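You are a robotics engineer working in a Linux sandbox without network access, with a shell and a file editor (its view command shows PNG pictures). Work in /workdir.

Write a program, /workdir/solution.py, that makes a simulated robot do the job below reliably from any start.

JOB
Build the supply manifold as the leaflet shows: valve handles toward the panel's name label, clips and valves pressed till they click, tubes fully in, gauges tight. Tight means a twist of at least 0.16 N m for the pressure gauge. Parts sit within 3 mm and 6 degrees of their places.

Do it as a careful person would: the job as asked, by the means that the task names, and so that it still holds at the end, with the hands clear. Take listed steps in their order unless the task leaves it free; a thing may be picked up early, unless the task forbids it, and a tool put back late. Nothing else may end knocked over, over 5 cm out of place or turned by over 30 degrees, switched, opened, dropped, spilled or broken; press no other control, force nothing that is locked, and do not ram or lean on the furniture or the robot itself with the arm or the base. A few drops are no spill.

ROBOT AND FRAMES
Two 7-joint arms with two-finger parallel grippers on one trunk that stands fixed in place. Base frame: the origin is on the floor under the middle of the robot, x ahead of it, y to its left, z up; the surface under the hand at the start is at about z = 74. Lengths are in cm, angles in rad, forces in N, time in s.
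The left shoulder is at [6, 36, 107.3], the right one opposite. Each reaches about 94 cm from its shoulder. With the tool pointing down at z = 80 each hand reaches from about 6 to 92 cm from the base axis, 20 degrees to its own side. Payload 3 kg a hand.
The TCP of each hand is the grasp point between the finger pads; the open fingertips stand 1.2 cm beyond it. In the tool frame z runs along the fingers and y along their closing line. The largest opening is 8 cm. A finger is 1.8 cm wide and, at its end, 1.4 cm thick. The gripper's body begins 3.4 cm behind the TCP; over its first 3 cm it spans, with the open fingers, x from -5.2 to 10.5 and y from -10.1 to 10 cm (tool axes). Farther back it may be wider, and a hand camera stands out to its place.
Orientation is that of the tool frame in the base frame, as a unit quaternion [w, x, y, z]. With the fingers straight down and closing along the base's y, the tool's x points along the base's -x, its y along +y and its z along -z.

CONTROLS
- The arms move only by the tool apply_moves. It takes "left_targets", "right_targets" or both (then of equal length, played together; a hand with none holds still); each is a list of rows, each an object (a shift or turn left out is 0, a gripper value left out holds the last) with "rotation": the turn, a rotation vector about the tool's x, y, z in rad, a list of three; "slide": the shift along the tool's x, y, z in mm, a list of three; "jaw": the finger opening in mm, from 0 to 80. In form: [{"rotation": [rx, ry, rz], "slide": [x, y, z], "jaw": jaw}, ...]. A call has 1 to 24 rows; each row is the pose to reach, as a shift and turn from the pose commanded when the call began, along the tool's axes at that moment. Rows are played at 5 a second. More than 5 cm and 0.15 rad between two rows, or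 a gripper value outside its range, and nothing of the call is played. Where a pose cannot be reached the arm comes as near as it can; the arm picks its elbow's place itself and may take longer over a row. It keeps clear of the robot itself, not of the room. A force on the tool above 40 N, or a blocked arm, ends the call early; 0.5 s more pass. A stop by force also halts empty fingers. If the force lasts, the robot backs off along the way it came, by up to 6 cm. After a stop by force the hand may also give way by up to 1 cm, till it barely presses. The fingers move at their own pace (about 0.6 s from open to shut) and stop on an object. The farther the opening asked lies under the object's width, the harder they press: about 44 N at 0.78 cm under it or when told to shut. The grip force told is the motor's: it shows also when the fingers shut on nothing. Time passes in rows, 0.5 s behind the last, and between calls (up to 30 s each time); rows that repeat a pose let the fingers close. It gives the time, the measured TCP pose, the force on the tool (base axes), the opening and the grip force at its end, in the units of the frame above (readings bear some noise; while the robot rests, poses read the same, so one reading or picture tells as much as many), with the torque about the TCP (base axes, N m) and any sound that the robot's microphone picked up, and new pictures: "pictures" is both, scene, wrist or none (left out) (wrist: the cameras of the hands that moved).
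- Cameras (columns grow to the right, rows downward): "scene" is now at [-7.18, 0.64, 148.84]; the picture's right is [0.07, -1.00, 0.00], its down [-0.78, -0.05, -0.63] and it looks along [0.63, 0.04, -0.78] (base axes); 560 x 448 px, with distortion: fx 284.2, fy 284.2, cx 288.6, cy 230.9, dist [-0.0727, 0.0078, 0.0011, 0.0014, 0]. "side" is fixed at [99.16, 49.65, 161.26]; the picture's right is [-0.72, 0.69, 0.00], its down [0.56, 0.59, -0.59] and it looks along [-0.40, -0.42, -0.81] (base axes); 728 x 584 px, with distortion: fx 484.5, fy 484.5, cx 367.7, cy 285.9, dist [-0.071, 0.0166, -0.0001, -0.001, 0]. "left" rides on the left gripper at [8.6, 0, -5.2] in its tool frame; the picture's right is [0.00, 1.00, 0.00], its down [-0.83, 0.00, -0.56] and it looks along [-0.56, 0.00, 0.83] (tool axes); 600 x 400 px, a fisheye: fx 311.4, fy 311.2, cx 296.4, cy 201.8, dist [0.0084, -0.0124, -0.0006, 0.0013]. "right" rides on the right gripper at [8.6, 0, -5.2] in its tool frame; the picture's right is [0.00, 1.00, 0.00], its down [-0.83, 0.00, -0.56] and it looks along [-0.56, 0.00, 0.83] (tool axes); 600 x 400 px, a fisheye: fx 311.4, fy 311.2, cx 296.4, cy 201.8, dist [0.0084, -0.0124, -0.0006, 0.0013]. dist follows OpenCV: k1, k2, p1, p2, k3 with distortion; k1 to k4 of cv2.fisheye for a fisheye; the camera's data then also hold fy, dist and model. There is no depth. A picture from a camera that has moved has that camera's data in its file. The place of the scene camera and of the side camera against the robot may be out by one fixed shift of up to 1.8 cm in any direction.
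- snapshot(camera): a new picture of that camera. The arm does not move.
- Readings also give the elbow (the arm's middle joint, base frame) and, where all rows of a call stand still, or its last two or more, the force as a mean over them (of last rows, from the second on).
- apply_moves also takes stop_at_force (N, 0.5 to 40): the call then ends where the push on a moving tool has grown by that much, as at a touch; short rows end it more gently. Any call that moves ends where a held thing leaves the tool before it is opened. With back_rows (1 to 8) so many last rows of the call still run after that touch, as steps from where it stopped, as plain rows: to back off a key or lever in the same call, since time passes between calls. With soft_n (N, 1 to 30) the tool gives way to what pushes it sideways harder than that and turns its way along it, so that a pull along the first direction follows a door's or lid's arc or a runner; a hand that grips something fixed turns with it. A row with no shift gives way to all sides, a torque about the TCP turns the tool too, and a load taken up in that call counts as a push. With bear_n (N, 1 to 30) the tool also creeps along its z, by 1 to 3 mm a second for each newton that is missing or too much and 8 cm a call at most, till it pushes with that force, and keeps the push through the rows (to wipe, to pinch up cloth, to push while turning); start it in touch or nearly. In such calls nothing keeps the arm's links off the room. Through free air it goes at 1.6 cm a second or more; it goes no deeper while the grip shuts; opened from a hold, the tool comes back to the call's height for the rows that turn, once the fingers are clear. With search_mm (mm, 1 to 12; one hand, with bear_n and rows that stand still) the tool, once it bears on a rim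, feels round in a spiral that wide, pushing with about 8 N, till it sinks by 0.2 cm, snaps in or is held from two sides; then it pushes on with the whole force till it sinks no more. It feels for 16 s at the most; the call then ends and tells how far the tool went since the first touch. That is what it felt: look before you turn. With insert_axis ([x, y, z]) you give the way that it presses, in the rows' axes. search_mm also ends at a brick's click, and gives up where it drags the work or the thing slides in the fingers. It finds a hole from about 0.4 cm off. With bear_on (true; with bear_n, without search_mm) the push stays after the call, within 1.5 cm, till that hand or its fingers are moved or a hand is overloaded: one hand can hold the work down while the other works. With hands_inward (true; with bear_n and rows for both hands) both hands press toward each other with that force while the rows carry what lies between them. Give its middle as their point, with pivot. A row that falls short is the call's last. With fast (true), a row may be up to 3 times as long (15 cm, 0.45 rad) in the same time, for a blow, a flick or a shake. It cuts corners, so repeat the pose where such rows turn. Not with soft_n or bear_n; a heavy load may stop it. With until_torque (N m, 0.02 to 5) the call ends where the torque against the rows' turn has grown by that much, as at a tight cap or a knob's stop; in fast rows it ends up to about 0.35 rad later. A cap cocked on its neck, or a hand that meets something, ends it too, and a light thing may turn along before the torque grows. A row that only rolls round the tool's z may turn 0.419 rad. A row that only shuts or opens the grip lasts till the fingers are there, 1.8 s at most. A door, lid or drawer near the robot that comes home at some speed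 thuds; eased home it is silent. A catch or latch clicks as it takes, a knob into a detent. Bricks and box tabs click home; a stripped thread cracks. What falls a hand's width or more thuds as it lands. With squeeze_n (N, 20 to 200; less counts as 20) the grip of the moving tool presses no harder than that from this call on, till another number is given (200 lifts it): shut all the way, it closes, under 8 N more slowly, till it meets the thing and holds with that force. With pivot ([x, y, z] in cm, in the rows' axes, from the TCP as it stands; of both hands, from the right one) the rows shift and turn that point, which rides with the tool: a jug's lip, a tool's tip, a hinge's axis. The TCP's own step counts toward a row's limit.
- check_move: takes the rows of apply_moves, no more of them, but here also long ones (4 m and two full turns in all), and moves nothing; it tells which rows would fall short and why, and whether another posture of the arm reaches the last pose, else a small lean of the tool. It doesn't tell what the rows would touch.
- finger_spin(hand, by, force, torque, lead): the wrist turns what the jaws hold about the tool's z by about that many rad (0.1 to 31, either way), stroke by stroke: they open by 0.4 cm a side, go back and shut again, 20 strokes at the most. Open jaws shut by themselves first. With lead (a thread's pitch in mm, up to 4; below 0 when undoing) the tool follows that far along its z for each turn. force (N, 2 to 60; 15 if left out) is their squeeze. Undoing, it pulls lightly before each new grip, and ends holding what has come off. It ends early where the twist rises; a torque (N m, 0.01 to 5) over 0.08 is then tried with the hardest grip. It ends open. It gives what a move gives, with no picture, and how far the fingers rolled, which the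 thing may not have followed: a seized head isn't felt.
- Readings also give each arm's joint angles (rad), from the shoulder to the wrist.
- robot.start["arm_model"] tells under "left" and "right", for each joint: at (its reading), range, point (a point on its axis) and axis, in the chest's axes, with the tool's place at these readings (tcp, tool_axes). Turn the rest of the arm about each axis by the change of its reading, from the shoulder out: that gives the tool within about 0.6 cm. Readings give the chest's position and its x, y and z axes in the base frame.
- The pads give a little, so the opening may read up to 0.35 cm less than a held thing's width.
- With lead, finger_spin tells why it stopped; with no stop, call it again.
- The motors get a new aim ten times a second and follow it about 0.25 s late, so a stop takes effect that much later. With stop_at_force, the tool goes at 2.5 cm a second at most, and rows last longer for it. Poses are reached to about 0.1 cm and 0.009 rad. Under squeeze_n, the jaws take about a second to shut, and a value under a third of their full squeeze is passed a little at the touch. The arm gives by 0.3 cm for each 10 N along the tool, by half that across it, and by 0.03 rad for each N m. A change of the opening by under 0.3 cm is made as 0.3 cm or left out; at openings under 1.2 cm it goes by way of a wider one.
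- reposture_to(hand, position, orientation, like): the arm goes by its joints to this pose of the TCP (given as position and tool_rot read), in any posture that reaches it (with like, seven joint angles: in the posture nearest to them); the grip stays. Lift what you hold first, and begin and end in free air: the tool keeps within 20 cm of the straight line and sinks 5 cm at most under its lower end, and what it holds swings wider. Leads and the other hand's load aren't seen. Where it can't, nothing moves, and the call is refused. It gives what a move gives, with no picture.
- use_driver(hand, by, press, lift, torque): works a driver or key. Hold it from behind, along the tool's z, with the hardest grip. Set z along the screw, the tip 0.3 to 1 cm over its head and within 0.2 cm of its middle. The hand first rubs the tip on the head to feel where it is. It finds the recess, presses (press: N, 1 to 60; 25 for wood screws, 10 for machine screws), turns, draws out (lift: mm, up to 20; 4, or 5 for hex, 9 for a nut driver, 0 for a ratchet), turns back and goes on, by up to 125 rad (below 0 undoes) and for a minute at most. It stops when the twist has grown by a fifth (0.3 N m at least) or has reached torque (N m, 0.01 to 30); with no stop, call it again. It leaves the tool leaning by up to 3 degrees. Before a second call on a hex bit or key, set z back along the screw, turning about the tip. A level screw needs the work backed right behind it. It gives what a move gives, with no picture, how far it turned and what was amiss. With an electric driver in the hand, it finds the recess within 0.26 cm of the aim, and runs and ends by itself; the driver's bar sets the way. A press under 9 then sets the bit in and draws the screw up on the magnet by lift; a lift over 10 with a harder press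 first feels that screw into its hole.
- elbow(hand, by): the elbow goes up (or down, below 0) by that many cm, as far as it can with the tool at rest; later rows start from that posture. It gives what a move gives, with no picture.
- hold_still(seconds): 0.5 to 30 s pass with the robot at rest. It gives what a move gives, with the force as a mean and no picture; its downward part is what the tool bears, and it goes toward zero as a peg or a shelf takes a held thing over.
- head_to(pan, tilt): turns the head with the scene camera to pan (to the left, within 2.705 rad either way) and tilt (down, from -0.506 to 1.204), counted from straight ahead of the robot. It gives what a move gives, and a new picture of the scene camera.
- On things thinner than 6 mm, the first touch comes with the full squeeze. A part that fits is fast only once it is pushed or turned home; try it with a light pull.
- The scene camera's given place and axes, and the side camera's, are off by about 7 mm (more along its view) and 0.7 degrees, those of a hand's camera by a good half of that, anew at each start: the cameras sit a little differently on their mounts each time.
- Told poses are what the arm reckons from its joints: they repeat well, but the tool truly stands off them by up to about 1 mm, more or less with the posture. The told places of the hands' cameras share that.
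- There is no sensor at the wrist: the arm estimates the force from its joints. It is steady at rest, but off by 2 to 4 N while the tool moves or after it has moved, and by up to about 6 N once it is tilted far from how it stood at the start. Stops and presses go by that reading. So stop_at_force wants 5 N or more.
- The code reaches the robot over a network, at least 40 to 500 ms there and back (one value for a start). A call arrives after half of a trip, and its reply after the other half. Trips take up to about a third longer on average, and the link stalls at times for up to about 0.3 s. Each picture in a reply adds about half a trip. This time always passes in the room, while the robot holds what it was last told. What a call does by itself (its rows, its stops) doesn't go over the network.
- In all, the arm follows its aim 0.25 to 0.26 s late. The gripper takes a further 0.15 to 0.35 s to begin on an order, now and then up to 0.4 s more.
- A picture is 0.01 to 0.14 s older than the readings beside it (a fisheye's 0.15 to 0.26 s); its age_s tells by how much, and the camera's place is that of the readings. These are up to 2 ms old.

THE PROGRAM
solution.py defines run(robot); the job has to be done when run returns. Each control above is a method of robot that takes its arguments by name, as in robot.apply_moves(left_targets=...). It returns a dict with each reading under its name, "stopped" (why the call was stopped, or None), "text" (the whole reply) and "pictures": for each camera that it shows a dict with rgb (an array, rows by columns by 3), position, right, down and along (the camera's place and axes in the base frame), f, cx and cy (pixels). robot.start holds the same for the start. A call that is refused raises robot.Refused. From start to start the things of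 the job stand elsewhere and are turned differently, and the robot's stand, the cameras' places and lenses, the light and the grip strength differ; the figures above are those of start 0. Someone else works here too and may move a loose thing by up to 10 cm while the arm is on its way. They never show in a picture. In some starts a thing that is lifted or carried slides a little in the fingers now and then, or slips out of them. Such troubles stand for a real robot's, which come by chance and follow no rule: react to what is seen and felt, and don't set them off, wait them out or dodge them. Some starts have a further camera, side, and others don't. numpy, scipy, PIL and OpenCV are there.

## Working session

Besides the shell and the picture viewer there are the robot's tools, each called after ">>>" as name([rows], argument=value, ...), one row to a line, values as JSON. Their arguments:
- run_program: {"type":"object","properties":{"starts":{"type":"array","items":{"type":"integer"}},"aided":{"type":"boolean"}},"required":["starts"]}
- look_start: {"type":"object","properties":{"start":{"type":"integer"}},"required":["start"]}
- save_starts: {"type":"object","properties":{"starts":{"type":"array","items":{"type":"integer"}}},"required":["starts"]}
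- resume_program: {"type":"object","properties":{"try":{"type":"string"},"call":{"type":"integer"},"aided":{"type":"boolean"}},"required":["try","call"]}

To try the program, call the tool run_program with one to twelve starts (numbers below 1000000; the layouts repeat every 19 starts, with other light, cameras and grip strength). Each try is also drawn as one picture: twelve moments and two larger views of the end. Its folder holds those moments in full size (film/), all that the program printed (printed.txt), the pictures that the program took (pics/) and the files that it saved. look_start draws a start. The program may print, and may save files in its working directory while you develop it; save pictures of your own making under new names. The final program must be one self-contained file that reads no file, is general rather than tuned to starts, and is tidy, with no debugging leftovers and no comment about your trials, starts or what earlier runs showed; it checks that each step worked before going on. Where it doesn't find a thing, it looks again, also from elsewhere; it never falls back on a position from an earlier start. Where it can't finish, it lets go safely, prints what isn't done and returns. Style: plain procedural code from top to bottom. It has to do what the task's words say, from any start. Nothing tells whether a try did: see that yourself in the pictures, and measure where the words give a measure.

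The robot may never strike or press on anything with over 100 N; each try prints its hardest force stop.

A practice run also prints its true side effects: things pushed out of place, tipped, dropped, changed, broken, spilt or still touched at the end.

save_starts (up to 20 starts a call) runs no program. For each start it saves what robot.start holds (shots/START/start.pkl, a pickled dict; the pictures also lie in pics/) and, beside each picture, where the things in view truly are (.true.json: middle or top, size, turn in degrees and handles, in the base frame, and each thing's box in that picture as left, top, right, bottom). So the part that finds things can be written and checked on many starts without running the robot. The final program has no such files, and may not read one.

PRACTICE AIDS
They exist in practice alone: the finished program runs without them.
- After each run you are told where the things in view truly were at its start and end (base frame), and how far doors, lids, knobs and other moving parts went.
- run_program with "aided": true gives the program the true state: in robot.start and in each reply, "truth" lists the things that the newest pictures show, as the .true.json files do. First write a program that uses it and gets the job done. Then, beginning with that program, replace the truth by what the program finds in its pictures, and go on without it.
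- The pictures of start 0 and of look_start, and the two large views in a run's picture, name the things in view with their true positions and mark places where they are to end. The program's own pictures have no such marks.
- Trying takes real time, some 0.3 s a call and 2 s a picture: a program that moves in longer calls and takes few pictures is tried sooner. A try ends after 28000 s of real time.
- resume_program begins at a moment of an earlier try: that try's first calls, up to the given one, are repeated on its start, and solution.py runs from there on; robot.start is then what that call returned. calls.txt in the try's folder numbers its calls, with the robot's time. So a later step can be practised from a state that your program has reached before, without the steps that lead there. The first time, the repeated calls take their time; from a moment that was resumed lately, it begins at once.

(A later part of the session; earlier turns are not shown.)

```bash
cd /workdir; grep -v '^  #' runs/030_start613/log.txt | grep -B8 -A16 'header sup 0.47' | cut -c1-210; echo ======; grep -n 'force on the tool\b' runs/030_start614/log.txt | grep -v 'as was asked' | cut -c1-420
```

```text
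fit_held: header sup 0.65 moved in tool [0.09 0.07 0.07] r[-1.   0.4  0.4] now [63.97 49.26 80.45] r[1.  0.8 1.9] T[err [ 0.01  0.14 -0.1 ] dyaw -0 tilt 1/0 z 81.5]
leave_edge: 22 from edge, went [0. 0. 0.]
pick: DONE
fit_panel: sup 0.89/53 moved [-0.03 -0.06 -0.17] r[ 0.1 -0.   0.1]
fit_held: header sup 0.53 moved in tool [ 0.08 -0.04 -0.02] r[ 1.3 -0.3 -0.3] now [72.79  7.29 91.67] r[ -1.    1.1 -99.2] T[err [ 0.19 -0.01 -0.02] dyaw -0 tilt 1/1 z 92.8]
fit_panel: sup 0.82/181 moved [-0.07  0.09  0.1 ] r[ 0.   0.1 -0.1]
fit_held: header sup 0.55 moved in tool [-0.02 -0.02 -0.  ] r[-0.  -0.3  0. ] now [72.64  7.23 82.74] r[ -0.5  -0.4 -99.2] T[err [ 0.14  0.02 -0.09] dyaw -0 tilt 1/1 z 83.8]
fit_panel: sup 0.81/188 moved [-0.01 -0.   -0.01] r[0. 0. 0.]
fit_held: header sup 0.47 moved in tool [-0.72  0.03  0.15] r[ 4.1 12.1 -3.2] now [72.73  6.72 82.6 ] r[  7.3  12.3 -95.5] DOUBT T[err [-0.62  0.08  0.17] dyaw 3 tilt 13/0 z 83.9]
!! travel: no clear way for the right hand
!! travel: no clear way for the right hand
side_views: 1
fit_panel: sup 0.85/479 moved [ 0.1  -0.04  0.03] r[ 0. -0. -0.]
fit_held: header sup 0.63 moved in tool [0.65 0.   0.  ] r[ -4.8 -13.1   3.3] now [72.83  7.11 82.79] r[ -0.5  -1.4 -99.3] T[err [-0.06  0.03 -0.04] dyaw -0 tilt 1/0 z 83.9]
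fit_panel: sup 0.81/186 moved [-0.09  0.05 -0.02] r[-0.   0.   0.1]
fit_held: header sup 0.58 moved in tool [0.13 0.03 0.07] r[ 1.2  1.7 -0.1] now [72.78  7.46 82.77] r[  0.6   2.4 -99.1] T[err [ 0.13  0.07 -0.02] dyaw -0 tilt 2/1 z 83.9]
fit_panel: sup 0.80/181 moved [ 0.02  0.01 -0.  ] r[ 0.  0. -0.]
fit_held: header sup 0.52 moved in tool [-0.59  0.02  0.  ] r[-0.6 16.2 -3.5] now [72.85  6.98 82.77] r[ 14.3  11.5 -94.7] DOUBT T[err [-0.43  0.07  0.03] dyaw 4 tilt 16/1 z 83.9]
!! travel: no clear way for the right hand
!! travel: no clear way for the right hand
side_views: 1
fit_panel: sup 0.84/475 moved [ 0.07 -0.04  0.03] r[ 0. -0. -0.]
fit_held: header sup 0.63 moved in tool [ 0.5  -0.03  0.14] r[  0.6 -17.5   3.6] now [72.87  7.14 82.78] r[ -1.1  -0.8 -99.3] T[err [ 0.06 -0.04 -0.04] dyaw -0 tilt 1/1 z 83.9]
line_up: DONE
fit_held: header sup 0.60 moved in tool [0.09 0.04 0.02] r[-0.2 -0.4 -0.1] now [72.8   7.31 78.37] r[  0.5   0.1 -99. ] T[err [ 0.22  0.06 -0.01] dyaw -0 tilt 0/1 z 79.5]
======
578:  #356 803.6 apply r 2r [ 0.4 -0.3  3.6] 0.0 j-1  -> p=[48.28, 5.54, 85.41] F=[-0.7, 1.1, 1.1] M=[-0.24, -0.32, 0.08] o=2.54 g=38.1 q=[0.85, 0.46, -0.08, 2.04, 0.1, 0.67, 0.2] ap=16 | heard: snap / stopped in row 2 (right hand): the force on the tool passed its limit at 40 N (the readings are from after the stop); the commanded pose is now the measured one
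702:  #438 972.6 apply l 5r [0. 0. 0.] 0.0 j0.0  -> p=[34.77, 45.19, 76.05] F=[0.15, 0.43, 2.95] M=[-0.01, 0.03, 0.12] o=5.9 g=38.5 q=[-0.29, 0.24, -0.02, 2.85, -0.07, 0.24, -0.13] ap=47 | stopped in row 1 (left hand): the force on the tool passed its limit at 56 N (the readings are from after the stop); the commanded pose is now the measured one
```

```bash
cd /workdir; sed -n 686,716p runs/030_start614/log.txt | cut -c1-300; export OMP_NUM_THREADS=1 OPENBLAS_NUM_THREADS=1; python3 crop.py 030_start614 3 0.8 0 0 600 400 $(sed -n 686,716p runs/030_start614/log.txt | grep -o 'pic [0-9]*' | cut -c5- | head -3)
```

```text
  #428 949.2 apply l 6r [  0.   0. -40.] 0.0 j-1  -> p=[60.2, -14.18, 84.27] F=[-0.4, 1.6, -2.2] M=[-0.12, -0.15, 0.03] o=2.47 g=0.0 q=[0.95, 0.79, -0.23, 1.59, 0.36, 0.57, -0.38] ap=12 | 
  #429 look left pic 430
astray: t0.90/74 | [ 0.01  0.06 -0.03] r[0.4 0.  0. ]
set_down: DONE
== checkpoint 429
plan_step: 8.4s cost 10.6 valve at [34.59 45.13 75.28] r[-55.8 -84.3 -75.7] left w5.92 grasp [ 0.61  0.35 -0.  ] r[ 80.9 -46.7 -46.7] lean 14 way ('[-0.13 -0.08  3.06] r[-161.1  -43.2  -43.2]', 1.4) mounting True goal [58.8   2.83 83.34] r[ -0.    0.  165.5]
  #430 962.6 apply l 21r [ 588.1  179.  -199.3] 1.11 j68.0  -> p=[35.76, 45.4, 90.2] F=[-0.1, 0.5, 1.1] M=[0.05, 0.06, 0.17] o=6.79 g=0.1 q=[0.45, -0.37, -0.81, 2.81, -0.39, 0.87, 0.11] ap=48 | 
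  #431 963.6 apply l 2r [-0.1 -0.3  3.6] 0.01 j68.0  -> p=[35.78, 45.34, 89.81] F=[0.0, 0.8, 0.4] M=[0.05, 0.08, 0.15] o=6.79 g=0.1 q=[0.46, -0.35, -0.83, 2.82, -0.37, 0.86, 0.1] ap=48 | 
  #432 965.0 repos l  {'position': [36.03, 45.62, 90.7], 'orientation': [-0.11, -0.06, 0.99, -0.01], 'like': [0.08, -0.3, -0.41, 2.82, -0.2, 0.83, -0.03]} -> p=[35.99, 45.68, 90.67] F=[-0.8, 0.3, -0.8] M=[0.02, -0.06, 0.11] o=6.79 g=0.1 q=[0.09, -0.31, -0.43, 2.83, -0.2, 0.83, -0.03] ap=47 | 
  #433 966.5 repos l  {'position': [35.78, 45.34, 89.81], 'orientation': [-0.12, -0.06, 0.99, -0.02], 'like': [-0.3, -0.25, 0.0, 2.83, -0.03, 0.81, -0.16]} -> p=[35.76, 45.36, 89.87] F=[0.9, 1.2, 0.6] M=[-0.01, 0.28, 0.24] o=6.79 g=0.1 q=[-0.28, -0.26, -0.01, 2.83, -0.03, 0.81, -0.16] ap=47 | 
  #434 look left pic 435
astray: t0.92/16 t0.89/15 v0.67/93 | [0.01 0.01 0.04] r[-0.2  7.  -0. ]
  #435 968.1 apply l 4r [-28.5   2.1  97.6] 0.13 j68.0  -> p=[36.2, 45.36, 79.63] F=[0.0, 1.4, 1.9] M=[-0.16, -0.04, 0.26] o=6.79 g=0.0 q=[-0.28, 0.16, -0.01, 2.73, -0.09, 0.62, -0.09] ap=47 | 
  #436 look left pic 437
astray: v0.74/157 | [-0.    0.01  0.02] r[ 0.6 -9.6 -0.3]
  #437 971.6 apply l 14r [ 0.9  0.3 38.9] 0.17 j-1 {'stop_at_force': 9} -> p=[34.78, 45.19, 76.05] F=[0.5, 0.6, 1.0] M=[0.03, 0.15, 0.19] o=6.79 g=0.1 q=[-0.3, 0.24, -0.02, 2.85, -0.07, 0.24, -0.13] ap=47 | 
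  #438 972.6 apply l 5r [0. 0. 0.] 0.0 j0.0  -> p=[34.77, 45.19, 76.05] F=[0.15, 0.43, 2.95] M=[-0.01, 0.03, 0.12] o=5.9 g=38.5 q=[-0.29, 0.24, -0.02, 2.85, -0.07, 0.24, -0.13] ap=47 | stopped in row 1 (left hand): the force on the tool passed its limit at 56 N (the readings are from after the stop)
  #439 974.7 apply l 5r [0. 0. 0.] 0.0 j0.0  -> p=[34.77, 45.18, 76.04] F=[-0.28, -0.07, 0.56] M=[-0.08, 0.04, 0.12] o=5.9 g=37.9 q=[-0.3, 0.24, -0.02, 2.85, -0.07, 0.24, -0.13] ap=47 | 
  #440 977.1 apply l 8r [  7.9  -0.7 -39.2] 0.0 j-1 {'stop_at_force': 16.4} -> p=[34.74, 45.15, 80.13] F=[-0.1, -0.7, -0.7] M=[0.21, 0.04, -0.11] o=5.9 g=38.6 q=[-0.3, 0.06, -0.01, 2.89, -0.05, 0.39, -0.14] ap=47 | 
  #441 look left pic 442
fit_held: valve sup 0.73 moved in tool [0.   0.04 0.04] r[-0.4 -2.   1. ] now [34.61 45.17 79.4 ] r[-53.7 -86.5 -79.8] T[err [-0.23 -0.01  0.09] dyaw -3 tilt 91/90 z 79.3]
  #442 980.5 apply l 12r [-139.3   -5.   -40.1] 0.0 j-1  -> p=[49.11, 46.36, 81.28] F=[-1.1, -0.4, -1.2] M=[-0.07, 0.09, 0.14] o=5.9 g=37.7 q=[-0.26, 0.29, 0.02, 2.44, -0.02, 0.61, -0.1] ap=47 | 
leave_edge: 18 from edge, went [14.4  1.2  1.2]
pick: DONE
handover left [55.89 -6.03 93.93] r[68.2  9.7 44.4] take [-0.13 -0.08  3.06] r[-161.1  -43.2  -43.2] 2.599042266535692 1.3247185
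  #443 984.9 apply l 14r [  13.1 -255.6  -89.6] 1.33 j-1  -> p=[52.5, 21.17, 90.78] F=[0.2, 1.2, -1.6] M=[0.0, 0.19, 0.21] o=5.9 g=37.8 q=[-0.13, 0.17, 0.35, 2.32, 0.38, 0.86, -1.23] ap=40 | 
  #444 988.3 apply l 14r [-260.4  -69.3   37.6] 1.58 j-1  -> p=[56.26, -5.51, 94.36] F=[-0.4, -0.5, -2.5] M=[0.03, 0.14, 0.27] o=5.9 g=37.6 q=[-0.09, 0.63, 0.71, 1.79, 0.5, 0.95, -2.49] ap=28 | 
  #445 989.7 repos l  {'position': [55.58, -5.13, 92.04], 'orientation': [0.25, 0.9, 0.21, -0.29], 'like': [0.21, 0.58, 0.35, 1.77, 0.71, 1.05, -2.59]} -> p=[55.59, -5.17, 92.12] F=[0.8, -0.7, -1.3] M=[0.23, 0.08, 0.3] o=5.9 g=38.3 q=[0.2, 0.58, 0.37, 1.78, 0.7, 1.04, -2.59] ap=27 | 
  #446 990.9 repos l  {'position': [56.26, -5.51, 94.36], 'orientation': [0.27, 0.9, 0.21, -0.28], 'like': [0.51, 0.52, 0.0, 1.75, 0.91, 1.15, -2.7]} -> p=[56.23, -5.52, 94.39] F=[-0.4, -1.5, -3.7] M=[0.02, 0.2, 0.0] o=5.9 g=37.9 q=[0.47, 0.52, 0.04, 1.75, 0.88, 1.14, -2.69] ap=27 | 
  #447 995.8 apply r 21r [-228.4  178.   150.2] 2.36 j35.0  -> p=[59.84, -18.22, 94.95] F=[-2.5, 1.4, 1.3] M=[-0.2, 0.0, 0.05] o=3.55 g=0.0 q=[0.03, 0.61, -0.1, 1.9, 1.36, 1.79, 1.28] ap=17 | 
  #448 997.8 apply r 7r [-0.1  0.2 50.7] 0.0 j-1  -> p=[58.64, -13.24, 94.91] F=[-3.6, -0.4, 2.6] M=[-0.46, 0.08, -0.04] o=3.55 g=0.0 q=[0.08, 0.58, -0.06, 1.96, 1.42, 1.71, 1.27] ap=13 | 
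```

View /workdir/v/a.png

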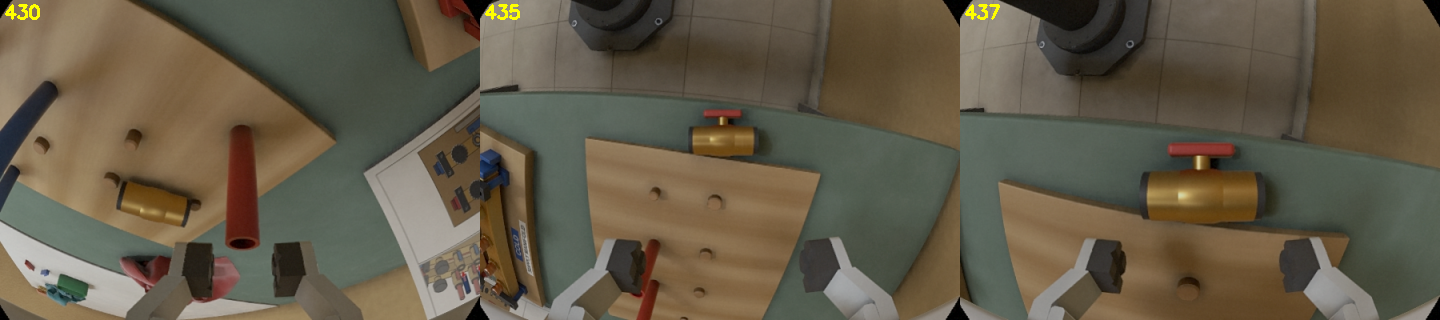

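```bash
cd /workdir; grep -H 'passed its limit' runs/0[123]*/log.txt | sed -E 's/runs\/([^/]*)\/log.txt: *(#[0-9]+) [0-9.]+ (\w+ \w [0-9]+r \[[^]]*\] [0-9.]+ j[-0-9.]+).* o=([0-9.]+) .*\| (heard: snap)?.*limit at ([0-9]+) N.*/\6 N \1 \2 \3 o=\4 \5/' | sort -rn | head -30; for s in 608 617 618; do echo "=== $s"; grep -v '^  #' runs/030_start$s/log.txt | grep -n '^!! advance' | cut -c1-200; done
```

```text
184 N 020_start397 #308 apply r 2r [-0.3  0.1  3.6] 0.0 j-1 o=0.19 
121 N 020_start392 #263 apply l 2r [ 0.1 -0.   3.6] 0.0 j-1 o=0.0 
56 N 030_start614 #438 apply l 5r [0. 0. 0.] 0.0 j0.0 o=5.9 
43 N 016_start11 #215 apply r 6r [ 0.4  0.1 16.7] 0.0 j-1 o=5.78 
42 N 020_start398 #301 apply l 2r [  0.3  -0.3 -11.1] 0.0 j-1 o=0.0 
40 N 030_start616 #407 apply l 2r [ 0.8 -0.1  3.4] 0.0 j-1 o=2.55 heard: snap
40 N 030_start614 #356 apply r 2r [ 0.4 -0.3  3.6] 0.0 j-1 o=2.54 heard: snap
40 N 027_start528 #507 apply r 2r [-0.1 -0.3  3.6] 0.0 j-1 o=2.55 heard: snap
40 N 027_start519 #340 apply r 2r [ 0.5 -0.3  3.6] 0.0 j-1 o=2.52 heard: snap
40 N 022_start447 #409 apply r 2r [-0.1  0.4  3.6] 0.0 j-1 o=2.55 heard: snap
40 N 021_start417 #439 apply r 2r [ 0.1 -0.1  3.6] 0.0 j-1 o=2.56 heard: snap
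40 N 021_start411 #539 apply l 5r [0. 0. 0.] 0.0 j0.0 o=1.58 
40 N 020_start394 #345 apply l 2r [ 0.5 -0.6  2.3] 0.0 j-1 o=2.52 heard: snap
40 N 020_start392 #433 apply r 2r [0.1 0.1 3.6] 0.0 j-1 o=2.55 heard: snap
40 N 020_start381 #745 apply r 2r [0.4 0.2 3.6] 0.0 j-1 o=2.54 heard: snap
40 N 020_start381 #278 apply r 2r [  0.3   0.5 -11. ] 0.0 j-1 o=0.9 
40 N 019_start385 #339 apply r 2r [0.  0.4 3.6] 0.0 j-1 o=2.52 heard: snap
40 N 019_start383 #867 apply l 2r [-0.   0.6  2.7] 0.0 j-1 o=1.5 
40 N 018_start200 #398 apply r 2r [0.5 0.  3.6] 0.0 j-1 o=2.53 heard: snap
40 N 016_start11 #251 apply l 5r [0. 0. 0.] 0.0 j27.0 o=2.72 
runs/018_start200/log.txt:!! push_in: the right hand was stopped (stopped in row 2 (right hand): the force on the tool passed its limit at 40 N (the readings are from after the stop); the commanded pose is now the measured one)
runs/018_start200/log.txt:!! press: the right hand was stopped (stopped in row 2 (right hand): the force on the tool passed its limit at 40 N (the readings are from after the stop); the commanded pose is now the measured one)
runs/018_start200/log.txt:!! mount: the right hand was stopped (stopped in row 2 (right hand): the force on the tool passed its limit at 40 N (the readings are from after the stop); the commanded pose is now the measured one)
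runs/018_start200/log.txt:!! advance: the right hand was stopped (stopped in row 2 (right hand): the force on the tool passed its limit at 40 N (the readings are from after the stop); the commanded pose is now the measured one)
=== 608
250:!! advance: the right hand did not get to its aim (stopped in row 3 (left hand): the held thing left the tool; the commanded pose is now the measured one)
404:!! advance: the right hand did not get to its aim (stopped in row 7 (right hand): the held thing left the tool; the commanded pose is now the measured one)
491:!! advance: the tube did not go in
503:!! advance: the right hand did not get to its aim (stopped in row 5 (right hand): the force on the tool changed by as much as was asked; the commanded pose now lies on the row's line, as far along
508:!! advance: the right hand did not get to its aim (it fell short)
=== 617
82:!! advance: the left hand did not get to its aim (stopped in row 13 (left hand): the force on the tool changed by as much as was asked; the commanded pose now lies on the row's line, as far along a
408:!! advance: the valve does not click, so it has to be turned over
470:!! advance: the right hand did not get to its aim (stopped in row 10 (right hand): the force on the tool changed by as much as was asked; the commanded pose now lies on the row's line, as far alon
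=== 618
132:!! advance: no clear way for the left hand
138:!! advance: the right hand did not get to its aim (stopped in row 10 (right hand): the force on the tool changed by as much as was asked; the commanded pose now lies on the row's line, as far alon
391:!! advance: the valve does not click, so it has to be turned over
414:!! advance: the valve does not click, so it has to be turned over
```

```bash
cd /workdir; grep -n -B14 -A3 '#308 ' runs/020_start397/log.txt | cut -c1-330; echo; grep -n -B10 -A2 '#263 ' runs/020_start392/log.txt | cut -c1-330
```

```text
458-  #297 505.0 apply r 2r [2.2 0.6 2.9] 0.0 j-1  -> p=[45.4, -9.98, 81.02] F=[-2.3, -1.9, 23.4] M=[0.31, 0.31, -0.14] o=5.75 g=44.3 q=[0.59, 0.32, -0.05, 2.45, 1.49, 0.51, -2.43] ap=33 | 
459-  #298 506.0 apply r 2r [2.1 0.5 2.9] 0.0 j-1  -> p=[45.4, -9.97, 81.01] F=[-4.9, -3.0, 32.9] M=[0.3, 0.55, -0.03] o=5.75 g=43.6 q=[0.59, 0.32, -0.05, 2.45, 1.49, 0.51, -2.44] ap=33 | 
460-  #299 507.0 apply r 2r [ 0.1  0.8 -0.5] 0.0 j-1  -> p=[45.4, -9.98, 81.0] F=[-1.6, -0.5, 31.6] M=[0.31, 0.52, -0.06] o=5.75 g=43.7 q=[0.59, 0.32, -0.05, 2.45, 1.5, 0.51, -2.44] ap=33 | 
461-  #300 508.1 apply r 2r [-6.3  0.2 -9.5] 0.0 j-1  -> p=[45.29, -10.01, 80.99] F=[5.2, 1.0, 1.0] M=[0.34, 0.08, -0.01] o=5.75 g=44.0 q=[0.59, 0.31, -0.05, 2.46, 1.5, 0.5, -2.44] ap=33 | 
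462-  #301 509.1 apply r 2r [-0.3 -0.5 -0.2] 0.0 j-1  -> p=[45.29, -10.01, 80.99] F=[3.8, -1.1, -1.0] M=[0.36, 0.09, -0.06] o=5.75 g=44.5 q=[0.59, 0.31, -0.05, 2.46, 1.49, 0.5, -2.44] ap=33 | 
463-  #302 look right pic 303
464-fit_held: clip sup 0.56 moved in tool [-0.01 -0.   -0.01] r[-0.3 -0.7  0.4] now [45.28 -9.63 80.4 ] r[  0.5   0.9 -89.6] T[err [-0.01  0.02  0.12] dyaw -180 tilt 1/177 z 80.5]
465-  #303 511.2 apply r 5r [0. 0. 0.] 0.0 j67.0  -> p=[45.19, -9.99, 80.98] F=[2.32, -1.01, -0.95] M=[0.31, 0.13, -0.08] o=6.75 g=0.1 q=[0.59, 0.31, -0.05, 2.46, 1.48, 0.51, -2.42] ap=33 | 
466-  #304 513.2 apply r 7r [  0.  -0. -50.] 0.0 j-1  -> p=[45.27, -12.71, 85.17] F=[-0.5, 0.1, -2.6] M=[0.29, 0.0, -0.26] o=6.75 g=0.0 q=[0.56, 0.16, -0.09, 2.54, 1.32, 0.55, -2.31] ap=35 | 
467-  #305 look right pic 306
468-fit_panel: sup 0.85/230 moved [ 0.01  0.01 -0.02] r[-0.  -0.  -0.1]
469-sits_on_seat: True sup 0.91/63 off [ 0.03 -0.05  0.02] r[-0.   0.9  0.1] T[err [-0.04 -0.02  0.01] dyaw -179 tilt 1/180 z 80.4] panel T[err [-0.    0.05  0.01] dyaw -0 tilt 0/0 z 77.4]
470-  #306 515.7 apply r 7r [-26.1  -0.3  16.7] 0.58 j0.0  -> p=[45.23, -9.59, 85.22] F=[-0.2, -1.9, -2.0] M=[0.23, -0.29, -0.1] o=0.0 g=32.6 q=[0.9, 0.2, -0.28, 2.49, 0.12, 0.45, -1.06] ap=28 | 
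471-  #307 519.3 apply r 15r [ 0.3 -0.1 36.2] 0.01 j-1 {'stop_at_force': 8} -> p=[45.29, -9.67, 82.28] F=[-0.7, 0.1, -0.7] M=[0.15, -0.05, -0.18] o=0.0 g=32.4 q=[0.86, 0.28, -0.24, 2.48, 0.18, 0.38, -1.11] ap=29 | stopped in row 15 (right hand): the force on the tool changed by as much as was asked; the commanded pose now lies o
472:  #308 520.4 apply r 2r [-0.3  0.1  3.6] 0.0 j-1  -> p=[45.04, -9.67, 82.79] F=[-2.5, 0.2, -2.2] M=[0.14, -0.29, -0.07] o=0.19 g=0.0 q=[0.87, 0.27, -0.26, 2.49, 0.16, 0.39, -1.09] ap=28 | stopped in row 2 (right hand): the force on the tool passed its limit at 184 N (the readings are from after the stop); the commanded pose 
473-  #309 522.7 apply r 6r [  0.2  -0.3 -40. ] 0.0 j-1  -> p=[45.08, -9.69, 86.2] F=[-1.1, 0.1, -1.7] M=[0.04, -0.07, -0.2] o=0.0 g=0.0 q=[0.89, 0.17, -0.28, 2.49, 0.09, 0.49, -1.04] ap=28 | 
474-  #310 523.8 apply r 2r [-0.2  0.4 -5.9] 0.01 j-1  -> p=[45.07, -9.61, 86.77] F=[-1.4, -0.4, -2.4] M=[0.14, -0.14, -0.15] o=0.0 g=0.1 q=[0.89, 0.16, -0.29, 2.5, 0.07, 0.49, -1.02] ap=28 | 
475-push_from_above: DONE

406-  #256 420.9 apply l 2r [-0.5  0.4  0.1] 0.0 j-1  -> p=[49.93, 3.4, 81.25] F=[3.2, -1.2, 0.7] M=[-0.07, -0.4, -0.07] o=1.71 g=36.1 q=[0.54, 0.44, 0.09, 2.22, -0.09, 0.48, -0.89] ap=25 | 
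407-  #257 look left pic 258
408-fit_held: clip sup 0.65 moved in tool [ 0.03 -0.01 -0.04] r[ 0.2  0.3 -0.7] now [49.9   3.47 80.47] r[  0.6  -0.5 179.6] T?
409-  #258 423.4 apply l 5r [0. 0. 0.] 0.0 j27.0  -> p=[49.93, 3.4, 81.24] F=[-1.54, -0.51, 0.66] M=[-0.06, -0.3, -0.02] o=2.72 g=0.0 q=[0.54, 0.44, 0.09, 2.22, -0.09, 0.48, -0.89] ap=25 | 
410-  #259 425.5 apply l 7r [  0.   0. -50.] 0.0 j-1  -> p=[49.78, 3.46, 86.23] F=[0.0, 1.7, 0.2] M=[-0.08, -0.12, -0.06] o=2.72 g=0.1 q=[0.52, 0.33, 0.11, 2.24, -0.07, 0.58, -0.9] ap=24 | 
411-  #260 look left pic 261
412-fit_panel: sup 0.81/267 moved [ 0.05 -0.01 -0.  ] r[ 0.   0.  -0.1]
413-sits_on_seat: True sup 0.77/67 off [ 0.02 -0.03  0.02] r[-0.7 -0.4 -0. ] T? panel T[err [-0.11  0.11  0.03] dyaw -0 tilt 0/0 z 77.4]
414-  #261 427.5 apply l 2r [0.1 0.6 9.9] 0.02 j0.0  -> p=[49.81, 3.43, 85.21] F=[-0.1, 1.1, 0.4] M=[-0.06, -0.15, -0.04] o=0.0 g=27.2 q=[0.53, 0.35, 0.11, 2.24, -0.07, 0.56, -0.88] ap=24 | 
415-  #262 431.1 apply l 15r [ 0.4  0.3 35.7] 0.0 j-1 {'stop_at_force': 8} -> p=[49.81, 3.4, 82.29] F=[-0.1, 1.7, -0.5] M=[-0.17, -0.19, 0.0] o=0.0 g=27.7 q=[0.53, 0.42, 0.1, 2.23, -0.09, 0.5, -0.87] ap=25 | stopped in row 15 (left hand): the force on the tool changed by as much as was asked; the commanded pose now lies on the r
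416:  #263 431.8 apply l 2r [ 0.1 -0.   3.6] 0.0 j-1  -> p=[49.74, 3.38, 82.24] F=[1.6, 1.6, 1.3] M=[-0.12, 0.1, -0.01] o=0.0 g=0.1 q=[0.53, 0.42, 0.1, 2.23, -0.09, 0.49, -0.87] ap=25 | stopped in row 1 (left hand): the force on the tool passed its limit at 121 N (the readings are from after the stop); the commanded pose is now 
417-  #264 433.6 apply l 6r [  0.    0.1 -40. ] 0.0 j-1  -> p=[49.83, 3.46, 86.27] F=[-0.2, 0.8, 1.4] M=[-0.08, -0.03, -0.08] o=0.0 g=0.0 q=[0.52, 0.33, 0.12, 2.24, -0.07, 0.58, -0.88] ap=24 | 
418-push_from_above: DONE
```

```bash
cd /workdir; diff <(cat src_020/g_grasp.py src_020/i_work.py) <(cat src_021/g_grasp.py src_021/i_work.py) | head -150 | cut -c1-170
```

```text
18c18,20
<     return shift(z=np.array({"gauge": [1.1, -1.2], "tube": [0, 1.5, 2.7]}[kind]))
---
>     if kind == "gauge":
>         return np.array([shift(z=1.1), shift(z=-1.2), across])
>     return shift(z=np.array([0, 1.5, 2.7]))
24c26
<     depths = {"clip": (0.35, 0.7, 0.85, 1.0), "header": (0.3, 0.8, 1.3)}.get(kind, (0.3, 0.7))
---
>     depths = {"clip": (0.35, 0.8, 1.0), "header": (0.3, 0.8, 1.3)}.get(kind, (0.3, 0.7))
43c45,46
<             cost += 4 * (kind == "valve" and 3 < high - low < 5) + 1.5 * (kind == "header") * max(abs(centre[0]) - 3, 0)
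---
>             cost += 4 * (kind == "valve" and 3 < high - low < 5) + 4 * (kind == "gauge" and abs(tool[2, 1]) > 0.5)
>             cost += 1.5 * (kind == "header") * max(abs(centre[0]) - 3, 0)
385c388
<     goals = goal @ SYMMETRIES[hold.thing.kind]
---
>     goals = moved(goal, 0.12 * Z) @ SYMMETRIES[hold.thing.kind]
424,429c427,441
<     poses, costs = parking_poses(hold.thing, rests)
<     poses, costs = poses[:6000:3], costs[:6000:3]
<     costs = costs + hand_costs(poses @ hold.grasp, np.full(len(poses), hold.width), obstacles(), steepest=1.1)[arm]
<     if not np.isfinite(costs).any():
<         raise Setback(f"there is no place to set the {hold.thing.kind} down")
<     set_down(arm, poses[costs.argmin()])
---
>     poses, crowding = (part[:6000:3] for part in parking_poses(hold.thing, rests))
>     for lift in (0, 0.3, 1.0, 2.5):
>         goals = moved(poses, lift * Z)
>         costs = crowding + hand_costs(goals @ hold.grasp, np.full(len(goals), hold.width), obstacles(), steepest=1.1)[arm]
>         if np.isfinite(costs).any():
>             return set_down(arm, goals[costs.argmin()])
>     raise Setback(f"there is no place to set the {hold.thing.kind} down")
> 
> 
> def let_go():
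>     """Lowers the held part till it touches whatever is under it, and releases it there."""
>     arm = holder()
>     with contextlib.suppress(Setback):
>         glide(arm, moved(tool_pose(arm), (TABLE - tool_pose(arm)[2, 3]) * Z), 0.3, stop_at_force=7)
>     withdraw(arm, state.holds[arm].width)
439a452,455
> # Shifts across the tool at which a tube is tried; more lie along its x, which the hand's camera sees as depth.
> SPOTS = [(0, 0), (-0.14, 0), (0.13, 0), (-0.07, 0.12), (-0.07, -0.12), (-0.28, 0), (0.07, 0.12), (0.07, -0.12),
>          (-0.21, 0.12), (-0.21, -0.12), (0.27, 0), (-0.42, 0), (-0.1, 0)]
> 
518a535,551
> def feel_way_in(arm, step):
>     """Lowers the held part onto its seat, and feels round for the way in if it catches.
> 
>     A tube is first lifted and tried at spots round about, since rubbing it on a valve would turn that.
>     """
>     above, thing = tool_pose(arm), state.holds[arm].thing
>     drop, level = (height_over_seat(thing, step) + 0.1) * Z, frame((0, 0, 0), -Z, above[:3, 0])[:3, :2]
>     for spot in SPOTS if step.kind == "tube" else SPOTS[:1]:
>         start = moved(above, level @ spot)
>         if any(spot):
>             play(arm, [moved(tool_pose(arm), (above[2, 3] - tool_pose(arm)[2, 3]) * Z)] * 2 + [start] * 2)
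>         play(arm, paced(np.array([start, moved(start, -drop)]), 0.3), stop_at_force=8)
>         if height_over_seat(thing, step) < ENTERED[step.kind]:
>             return
>     play(arm, [tool_pose(arm)] * 15, bear_n=10, search_mm=4, insert_axis=(-tool_pose(arm)[2, :3]).tolist())
> 
> 
520c553
<     """Lowers the held part onto its seat, feels for the way in if it catches, and presses it home."""
---
>     """Brings the held part onto its seat and presses it home."""
524,526c557
<     play(arm, paced(np.array([tool_pose(arm), moved(seated, -0.1 * Z)]), 0.3), stop_at_force=8)
<     if height_over_seat(thing, step) > ENTERED[step.kind]:
<         play(arm, [tool_pose(arm)] * 15, bear_n=10, search_mm=4, insert_axis=(-tool_pose(arm)[2, :3]).tolist())
---
>     feel_way_in(arm, step)
538,552d568
< def push_from_above(arm, thing):
<     """Presses on the top of a part with the shut fingers."""
<     top = thing.pose[:3, 3] + Z * np.abs(thing.points[:, 2]).max()
<     tools = combinations(shift(*top), ROUND, turn(Y, np.array([0, 0.25, -0.25])), DOWN, shift(z=-1.2))
<     costs = hand_costs(tools, np.full(len(tools), 0.1), obstacles([thing]))[arm] + 0.1 * gap(tool_pose(arm), tools)[1]
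<     if np.isfinite(costs.min()):
<         touch = tools[costs.argmin()]
<         travel(arm, moved(touch, 3 * Z), 0)
<         free = force(arm)
<         play(arm, paced(np.array([tool_pose(arm), moved(touch, -0.6 * Z)]), 0.25), stop_at_force=8)
<         press(arm, free, touch[2, 3] - 1.5)
<         ease_off(arm, free)
<         glide(arm, moved(tool_pose(arm), 4 * Z), 1.0)
< 
< 
594,596d609
<     if state.clicks == clicks and entered and (step.kind in CLICKING or step.kind == "tube" and not seated):
<         push_from_above(arm, thing)
<         seated = entered if step.kind in CLICKING else sits_on_seat(thing, step, look_round(thing.pose[:3, 3]))
599c612
<     elif seated and step.kind in CLICKING:
---
>     elif entered and step.kind in CLICKING:
733c746
<     for _ in range(4):
---
>     for release in (get_rid_of_load, get_rid_of_load, get_rid_of_load, let_go):
736c749
<                 get_rid_of_load()
---
>                 release()
```

```bash
cd /workdir; grep -v '^  #' runs/030_start608/log.txt | sed -n '474,530p' | cut -c1-215
```

```text
fit_held: tube sup 0.63 moved in tool [ 0.01 -0.02  0.01] r[-0.1 -0.   0. ] now [59.36 -3.92 92.96] r[-0.1  0.  19.7] T[err [-0.02 -0.06 -1.76] dyaw 21 tilt 0/1 z 91.2]
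fit_panel: sup 0.79/204 moved [ 0.01  0.03 -0.02] r[-0.  -0.   0.1]
astray: v0.78/80 | [ 0.04 -0.01 -0.02] r[ 0.4  0.1 -0. ]
fit_held: tube sup 0.74 moved in tool [0.05 0.01 0.12] r[-0.1  2.1  0. ] now [59.33 -4.12 90.33] r[-2.1  1.  20.2] T[err [ 0.09 -0.05 -1.73] dyaw 21 tilt 2/1 z 88.6]
fit_panel: sup 0.76/201 moved [-0.01  0.   -0.  ] r[-0.  0.  0.]
astray: v0.76/83 | [-0.02  0.07  0.  ] r[-0.4 -0.3 -0. ]
fit_held: tube sup 0.74 moved in tool [-0.02  0.02 -0.02] r[ 0.  -0.2 -0. ] now [59.3  -4.14 90.33] r[ 0.   0.3 20.2] T[err [ 0.05 -0.01 -1.74] dyaw 21 tilt 0/3 z 88.6]
fit_panel: sup 0.80/197 moved [-0.01 -0.01  0.  ] r[ 0.  -0.   0.1]
astray: v0.78/85 | [0.06 0.1  0.01] r[-0.5 -0.  -0.2]
fit_held: tube sup 0.72 moved in tool [ 0.04 -0.01 -0.01] r[-0.1 -0.2  0. ] now [59.32 -4.05 90.39] r[ 0.4 -0.  20.1] T[err [ 0.05 -0.04 -1.69] dyaw 21 tilt 0/3 z 88.7]
fit_panel: sup 0.82/195 moved [0.01 0.01 0.  ] r[ 0.  -0.  -0.1]
astray: v0.80/83 | [-0.01  0.02  0.  ] r[-0.2  0.2  0.3]
fit_held: tube sup 0.69 moved in tool [0.06 0.   0.05] r[-0.1  1.4  0. ] now [59.33 -3.88 90.38] r[-1.5  0.5 20.1] T[err [ 0.09 -0.07 -1.69] dyaw 21 tilt 2/1 z 88.7]
line_up: DONE
fit_held: tube sup 0.72 moved in tool [-0.03  0.02 -0.16] r[ 0.3 -1.2 -0. ] now [59.38 -3.71 89.9 ] r[ 0.  -0.3 20.2] T[err [-0.2  -0.06 -1.79] dyaw 21 tilt 0/3 z 88.1]
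!! push_in: the tube did not go in
!! mount: the tube did not go in
!! advance: the tube did not go in
== checkpoint 852
fit_panel: sup 0.92/246 moved [ 0.06 -0.01  0.  ] r[-0.  -0.  -0.1]
astray: v0.71/72 | [ 0.06 -0.17 -0.  ] r[ 0.3  0.4 -0.5]
fit_held: tube sup 0.59 moved in tool [ 0.04 -0.01  0.03] r[ 0. -0.  0.] now [59.38 -3.73 92.85] r[-0.2 -0.2 19.7] T[err [-0.14 -0.05 -1.75] dyaw -54 tilt 0/3 z 91.1]
!! travel: no clear way for the left hand
side_views: 2
fit_panel: sup 0.83/495 moved [-0.14 -0.02  0.01] r[0.  0.1 0.1]
astray: v0.67/118 | [-0.03  0.08 -0.04] r[ 0.   0.1 -0.2]
fit_held: tube sup 0.59 moved in tool [-0.02  0.01  0.01] r[ 0.1 -0.3 -0. ] now [59.32 -3.69 92.85] r[ 0.1  0.1 19.7] T[err [-0.2  -0.06 -1.74] dyaw -54 tilt 0/3 z 91.1]
!! line_up: the right hand did not get to its aim (stopped in row 5 (right hand): the force on the tool changed by as much as was asked; the commanded pose now lies on the row's line, as far along as the tool got)
!! mount: the right hand did not get to its aim (stopped in row 5 (right hand): the force on the tool changed by as much as was asked; the commanded pose now lies on the row's line, as far along as the tool got)
!! advance: the right hand did not get to its aim (stopped in row 5 (right hand): the force on the tool changed by as much as was asked; the commanded pose now lies on the row's line, as far along as the tool got)
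== checkpoint 863
fit_held: tube sup 0.57 moved in tool [ 0.03 -0.02  0.04] r[-0.1  1.6 -0. ] now [ 56.5  -42.5   82.68] r[-1.2 -1.1  0.2] T[err [-0.01 -0.06 -1.68] dyaw -54 tilt 2/3 z 81.0]
!! set_down: the right hand did not get to its aim (it fell short)
!! get_rid_of_load: the right hand did not get to its aim (it fell short)
!! advance: the right hand did not get to its aim (it fell short)
== checkpoint 869
fit_held: tube sup 0.63 moved in tool [-0.06  0.02  0.02] r[-0.2 -0.9  0.1] now [ 56.59 -42.46  82.62] r[  0.4   0.9 -45.2] T[err [-0.06 -0.08 -1.62] dyaw -54 tilt 1/1 z 81.0]
astray: t0.73/70 | [-0.11  0.04 -1.54] r[ 0.  -0.4 -0. ]
set_down: DONE
get_rid_of_load: DONE
== checkpoint 878
plan_step: 7.8s cost 0.7 tube at [ 60.58 -28.98  78.63] r[ -0.    0.  172.8] right w1.58 grasp [-0.  -0.   0.7] r[180.   0.   0.] lean 0 way None mounting True goal [59.37 -3.93 88.  ] r[-0.  0. 20.]
astray: t0.75/48 t0.81/41 | [ 0.04 -0.01  0.02] r[0.1 0.  0. ]
astray: t0.87/74 t0.76/36 | [ 0.03 -0.   -0.  ] r[-0. -0. -0.]
fit_held: tube sup 0.91 moved in tool [0.02 0.   0.03] r[ 0. -0. -0.] now [ 60.66 -28.95  82.61] r[ -0.3  -0.1 173.1] T[err [-0.16 -0.03  0.09] dyaw -99 tilt 0/1 z 82.7]
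leave_edge: 24 from edge, went [0. 0. 0.]
pick: DONE
fit_panel: sup 0.74/279 moved [ 0.13  0.06 -0.01] r[ 0.  -0.  -0.1]
astray: v0.74/70 | [ 0.02 -0.12  0.05] r[-0.1 -0.3  0.1]
fit_held: tube sup 0.88 moved in tool [-0.02 -0.01 -0.05] r[-0.  0.  0.] now [59.44 -3.9  92.94] r[-0.2 -0.  19.8] T[err [-0.06 -0.09  0.06] dyaw -24 tilt 0/1 z 93.0]
fit_panel: sup 0.78/278 moved [-0.01 -0.05  0.01] r[-0. -0.  0.]
astray: v0.79/81 | [ 0.02 -0.   -0.01] r[0.2 0.1 0.2]
fit_held: tube sup 0.92 moved in tool [ 0.01 -0.01 -0.02] r[ 0.   0.5 -0. ] now [59.46 -3.96 90.49] r[-0.2 -0.3 19.8] T[err [-0.   -0.07  0.01] dyaw -24 tilt 0/0 z 90.5]
line_up: DONE
fit_held: tube sup 0.92 moved in tool [0.09 0.   0.04] r[-0.3  0.1  0. ] now [59.34 -3.99 87.91] r[-0.3 -0.4 19.8] T[err [ 0.01 -0.04  0.09] dyaw -24 tilt 1/0 z 88.0]
fit_panel: sup 0.74/277 moved [ 0.    0.02 -0.01] r[0. 0. 0.]
sits_on_seat: True sup 0.89/54 off [-0.14  0.04 -0.07] r[-0.8 -0.6 -0.1] T[err [ 0.04  0.   -0.04] dyaw -24 tilt 1/0 z 88.0] panel T[err [0.07 0.01 0.01] dyaw -0 tilt 0/0 z 77.4]
```

```bash
cd /workdir; grep -v '^  #' runs/030_start617/log.txt | sed -n '76,84p;464,472p' | cut -c1-250;  grep -v '^  #' runs/030_start618/log.txt | sed -n '122,146p' | cut -c1-250; for s in 617 618; do grep -h 'handle_offset\|does not click' runs/030_start$s/log.txt | grep -v 'mount' | cut -c1-130; echo; done
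```

```text
mount: DONE header off seat [0. 0. 0.] r[0. 0. 0.] in panel [ 0.   -3.8   4.28] r[0. 0. 0.] t=260.0
== checkpoint 132
plan_step: 0.8s cost 2.8 clip at [74.86  7.28 75.  ] r[-22.8 -24.  -89.9] left w5.80 grasp [0.54 0.   0.34] r[-178.5   -0.    23.5] lean 15 way None mounting True goal [73.3  -0.23 80.39] r[ -0.   -0.  -89.1]
astray: t0.85/43 t0.48/1 t0.93/35 g0.90/39 v0.83/10 v0.71/60 v0.74/41 c0.89/36 c0.78/40 | [-0.06 -0.    0.01] r[-1.6  1.8 -0.4]
astray: t0.62/13 t0.92/12 g0.44/12 v0.68/8 c0.82/43 c0.53/62 | [ 0.01  0.02 -0.03] r[-3.2  6.2  3.8]
!! pick: the left hand did not get to its aim (stopped in row 13 (left hand): the force on the tool changed by as much as was asked; the commanded pose now lies on the row's line, as far along as the tool got)
!! advance: the left hand did not get to its aim (stopped in row 13 (left hand): the force on the tool changed by as much as was asked; the commanded pose now lies on the row's line, as far along as the tool got)
fit_panel: sup 0.76/931 moved [-0.01 -0.15  0.02] r[-0.1  0.   0.1]
astray: t0.81/150 t0.83/151 t0.65/3 t0.88/144 t0.87/15 t0.28/1 g0.87/177 g0.71/9 v0.80/154 v0.60/39 v0.00/0 v0.78/231 v0.71/99 v0.25/21 c0.75/8 c0.90/121 c0.91/13 | [-0.05 -0.02 -0.  ] r[-0.1  0.1 -0. ] [-0.03 -0.   -0.  ] r[ 0.1  0.1 -0. ] [-0.06  0
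mount: DONE valve off seat [0. 0. 0.] r[0. 0. 0.] in panel [-3.01 -3.85  9.25] r[0. 0. 0.] t=1775.9
== checkpoint 818
plan_step: 19.9s cost 9.9 valve at [ 61.51 -42.96  76.21] r[ 64.2 -70.5  58.6] right w5.92 grasp [ 0.7 -0.   0. ] r[-69.3 -69.3  69.3] lean 5 way ('[-0.34 -0.09  3.41] r[-19.6 148.9   5.3]', 1.3) mounting True goal [64.35 -4.1  83.3 ] r[ -0.    0.  -
astray: t0.92/41 t0.85/57 v0.83/94 | [0.06 0.   0.05] r[ 0.3 -3.3  0.3]
astray: t0.79/22 t0.87/79 v0.90/131 | [ 0.01  0.03 -0.01] r[-0.   0.8  0. ]
!! pick: the right hand did not get to its aim (stopped in row 10 (right hand): the force on the tool changed by as much as was asked; the commanded pose now lies on the row's line, as far along as the tool got)
!! advance: the right hand did not get to its aim (stopped in row 10 (right hand): the force on the tool changed by as much as was asked; the commanded pose now lies on the row's line, as far along as the tool got)
fit_panel: sup 0.86/827 moved [0.05 0.13 0.02] r[ 0.  -0.  -0.1]
astray: t0.93/201 t0.80/215 t0.90/74 | [ 0.12 -0.01 -0.01] r[-0.1 -0.1  0. ] [ 0.15  0.03 -0.01] r[ 0.  -0.1  0. ] [0. 0. 0.] r[0. 0. 0.]
leave_edge: 26 from edge, went [14.4  4.9  0.1]
pick: DONE
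fit_held: tube sup 0.55 moved in tool [-0.1  -0.07  0.03] r[ 0.  -0.   0.2] now [48.4  40.54 82.78] r[ -0.    0.2 174.3] T[err [-0.07 -0.07  0.03] dyaw 10 tilt 0/0 z 82.8]
astray: t0.62/75 | [ 0.03  0.01 -0.04] r[ 0.1 -0.1 -0. ]
set_down: DONE
== checkpoint 221
plan_step: 0.3s cost 2.9 clip at [ 45.13 -34.15  75.53] r[-18.    4.7 145. ] left w5.80 grasp [-0.45  0.    1.  ] r[  0. 180.   0.] lean 14 way None mounting True goal [44.86  6.78 80.39] r[ -0.   -0.  173.1]
astray: t0.79/49 t0.74/41 v0.71/67 v0.71/98 v0.73/71 c0.91/40 | [-0.01  0.1   0.19] r[ 7.6 12.5 -0. ]
!! travel: no clear way for the left hand
!! pick: no clear way for the left hand
!! advance: no clear way for the left hand
== checkpoint 229
plan_step: 0.4s cost 3.1 clip at [ 45.12 -34.05  75.71] r[  0.8  -0.  145.9] right w1.80 grasp [-0.  0.  1.] r[127.3 127.3   0. ] lean 1 way None mounting True goal [44.86  6.78 80.39] r[ -0.   -0.  173.1]
astray: t0.95/28 t0.93/20 v0.84/6 v0.80/87 v0.79/76 c0.87/42 | [-0.08 -0.14  0.03] r[-2.7  1.9 -0. ]
astray: t0.86/6 v0.00/0 v0.85/88 v0.66/95 c0.93/68 | [ 0.01 -0.02 -0.14] r[ 1.6 -1.2  0.1]
!! pick: the right hand did not get to its aim (stopped in row 10 (right hand): the force on the tool changed by as much as was asked; the commanded pose now lies on the row's line, as far along as the tool got)
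!! advance: the right hand did not get to its aim (stopped in row 10 (right hand): the force on the tool changed by as much as was asked; the commanded pose now lies on the row's line, as far along as the tool got)
fit_panel: sup 0.78/446 moved [ 0.06 -0.27  0.02] r[ 0.1  0.  -0.2]
astray: t0.87/154 t0.42/2 t0.77/103 g0.81/21 g0.75/62 v0.81/138 v0.74/379 v0.71/359 v0.50/50 v0.30/3 | [ 0.01 -0.01  0.02] r[ 0.  -0.1  0. ] [0. 0. 0.] r[0. 0. 0.] [0. 0. 0.] r[0. 0. 0.] [-0.01  0.   -0.01] r[-0.1  0.2 -0. ] [-0.   -0.01  0.02] r[-0.
astray: c0.93/176 | [-0.   -0.    0.05] r[ 0.1  0.3 -0. ]
search: lacking {}
== checkpoint 251
plan_step: 0.2s cost 3.3 clip at [ 45.13 -34.16  75.52] r[  1.2   3.8 -33.9] left w5.80 grasp [0.19 0.   0.97] r[  0. 165.   0.] lean 11 way None mounting True goal [44.85  7.09 80.41] r[ -0.    0.1 172.9]
astray: t0.97/43 t0.95/20 v0.74/51 v0.76/79 v0.67/56 c0.89/44 | [0.04 0.07 0.04] r[-0.3  0.9 -0.5]
astray: t0.62/24 t0.00/0 v0.69/53 v0.85/83 v0.78/113 c0.98/69 | [-0.08  0.03 -0.02] r[-1.  -2.7  0.4]
handle_offset: 0.092 views [397]  T[err [-0.09 -0.02 -0.06] dyaw 179 tilt 90/90 z 76.2]
handle_offset: 0.049 views [397, 400]  T[err [-0.18 -0.02 -0.06] dyaw 179 tilt 90/90 z 76.2]
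handle_offset: 0.043 views [403]  T[err [-0.11  0.05 -0.03] dyaw -179 tilt 90/90 z 75.2]
handle_offset: 0.061 views [403, 405]  T[err [-0.07  0.02 -0.12] dyaw 178 tilt 89/90 z 75.2]
handle_offset: 0.028 views [636]  T?
handle_offset: 0.026 views [636, 639]  T?
handle_offset: -0.025 views [642]  T?
handle_offset: -0.036 views [642, 646]  T?
handle_offset: -0.072 views [648]  T[err [ 0.12  0.08 -0.33] dyaw -170 tilt 77/102 z 75.6]
handle_offset: -0.031 views [648, 650]  T[err [ 0.08 -0.01 -0.16] dyaw -176 tilt 77/102 z 75.6]
!! advance: the valve does not click, so it has to be turned over
handle_offset: -0.028 views [843]  T?
handle_offset: -0.020 views [843, 846]  T?
handle_offset: -0.029 views [843, 846, 848]  T?

handle_offset: 0.015 views [347]  T[err [ 0.03  0.15 -0.01] dyaw -2 tilt 91/90 z 75.8]
handle_offset: -0.006 views [347, 349]  T[err [ 0.03  0.16 -0.04] dyaw -1 tilt 91/90 z 75.8]
handle_offset: -0.010 views [347, 349, 352]  T[err [ 0.01  0.12 -0.06] dyaw -1 tilt 91/90 z 75.8]
handle_offset: -0.015 views [347, 349, 352, 356]  T[err [-0.02  0.11 -0.08] dyaw -1 tilt 90/90 z 75.8]
handle_offset: -0.017 views [347, 349, 352, 356, 361]  T[err [-0.01  0.11 -0.09] dyaw -0 tilt 90/90 z 75.8]
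handle_offset: 0.043 views [363]  T[err [ 0.01  0.02 -0.08] dyaw 179 tilt 90/90 z 75.2]
handle_offset: 0.036 views [363, 365]  T[err [-0.    0.01 -0.14] dyaw 177 tilt 89/90 z 75.2]
handle_offset: 0.055 views [367]  T[err [0.01 0.12 0.04] dyaw -124 tilt 93/90 z 76.3]
handle_offset: 0.070 views [367, 369]  T[err [ 0.03  0.06 -0.03] dyaw -137 tilt 91/90 z 76.3]
handle_offset: -0.035 views [599]  T[err [-0.03 -0.13 -0.08] dyaw 1 tilt 90/90 z 76.1]
handle_offset: -0.038 views [599, 601]  T[err [-0.02 -0.15 -0.1 ] dyaw -0 tilt 90/90 z 76.1]
handle_offset: 0.006 views [603]  T?
handle_offset: 0.008 views [603, 605]  T?
handle_offset: -0.002 views [603, 605, 608]  T?
handle_offset: -0.009 views [603, 605, 608, 610]  T?
handle_offset: -0.008 views [603, 605, 608, 610, 613]  T?
handle_offset: -0.027 views [615]  T?
handle_offset: -0.044 views [615, 617]  T?
!! advance: the valve does not click, so it has to be turned over
!! advance: the valve does not click, so it has to be turned over
```

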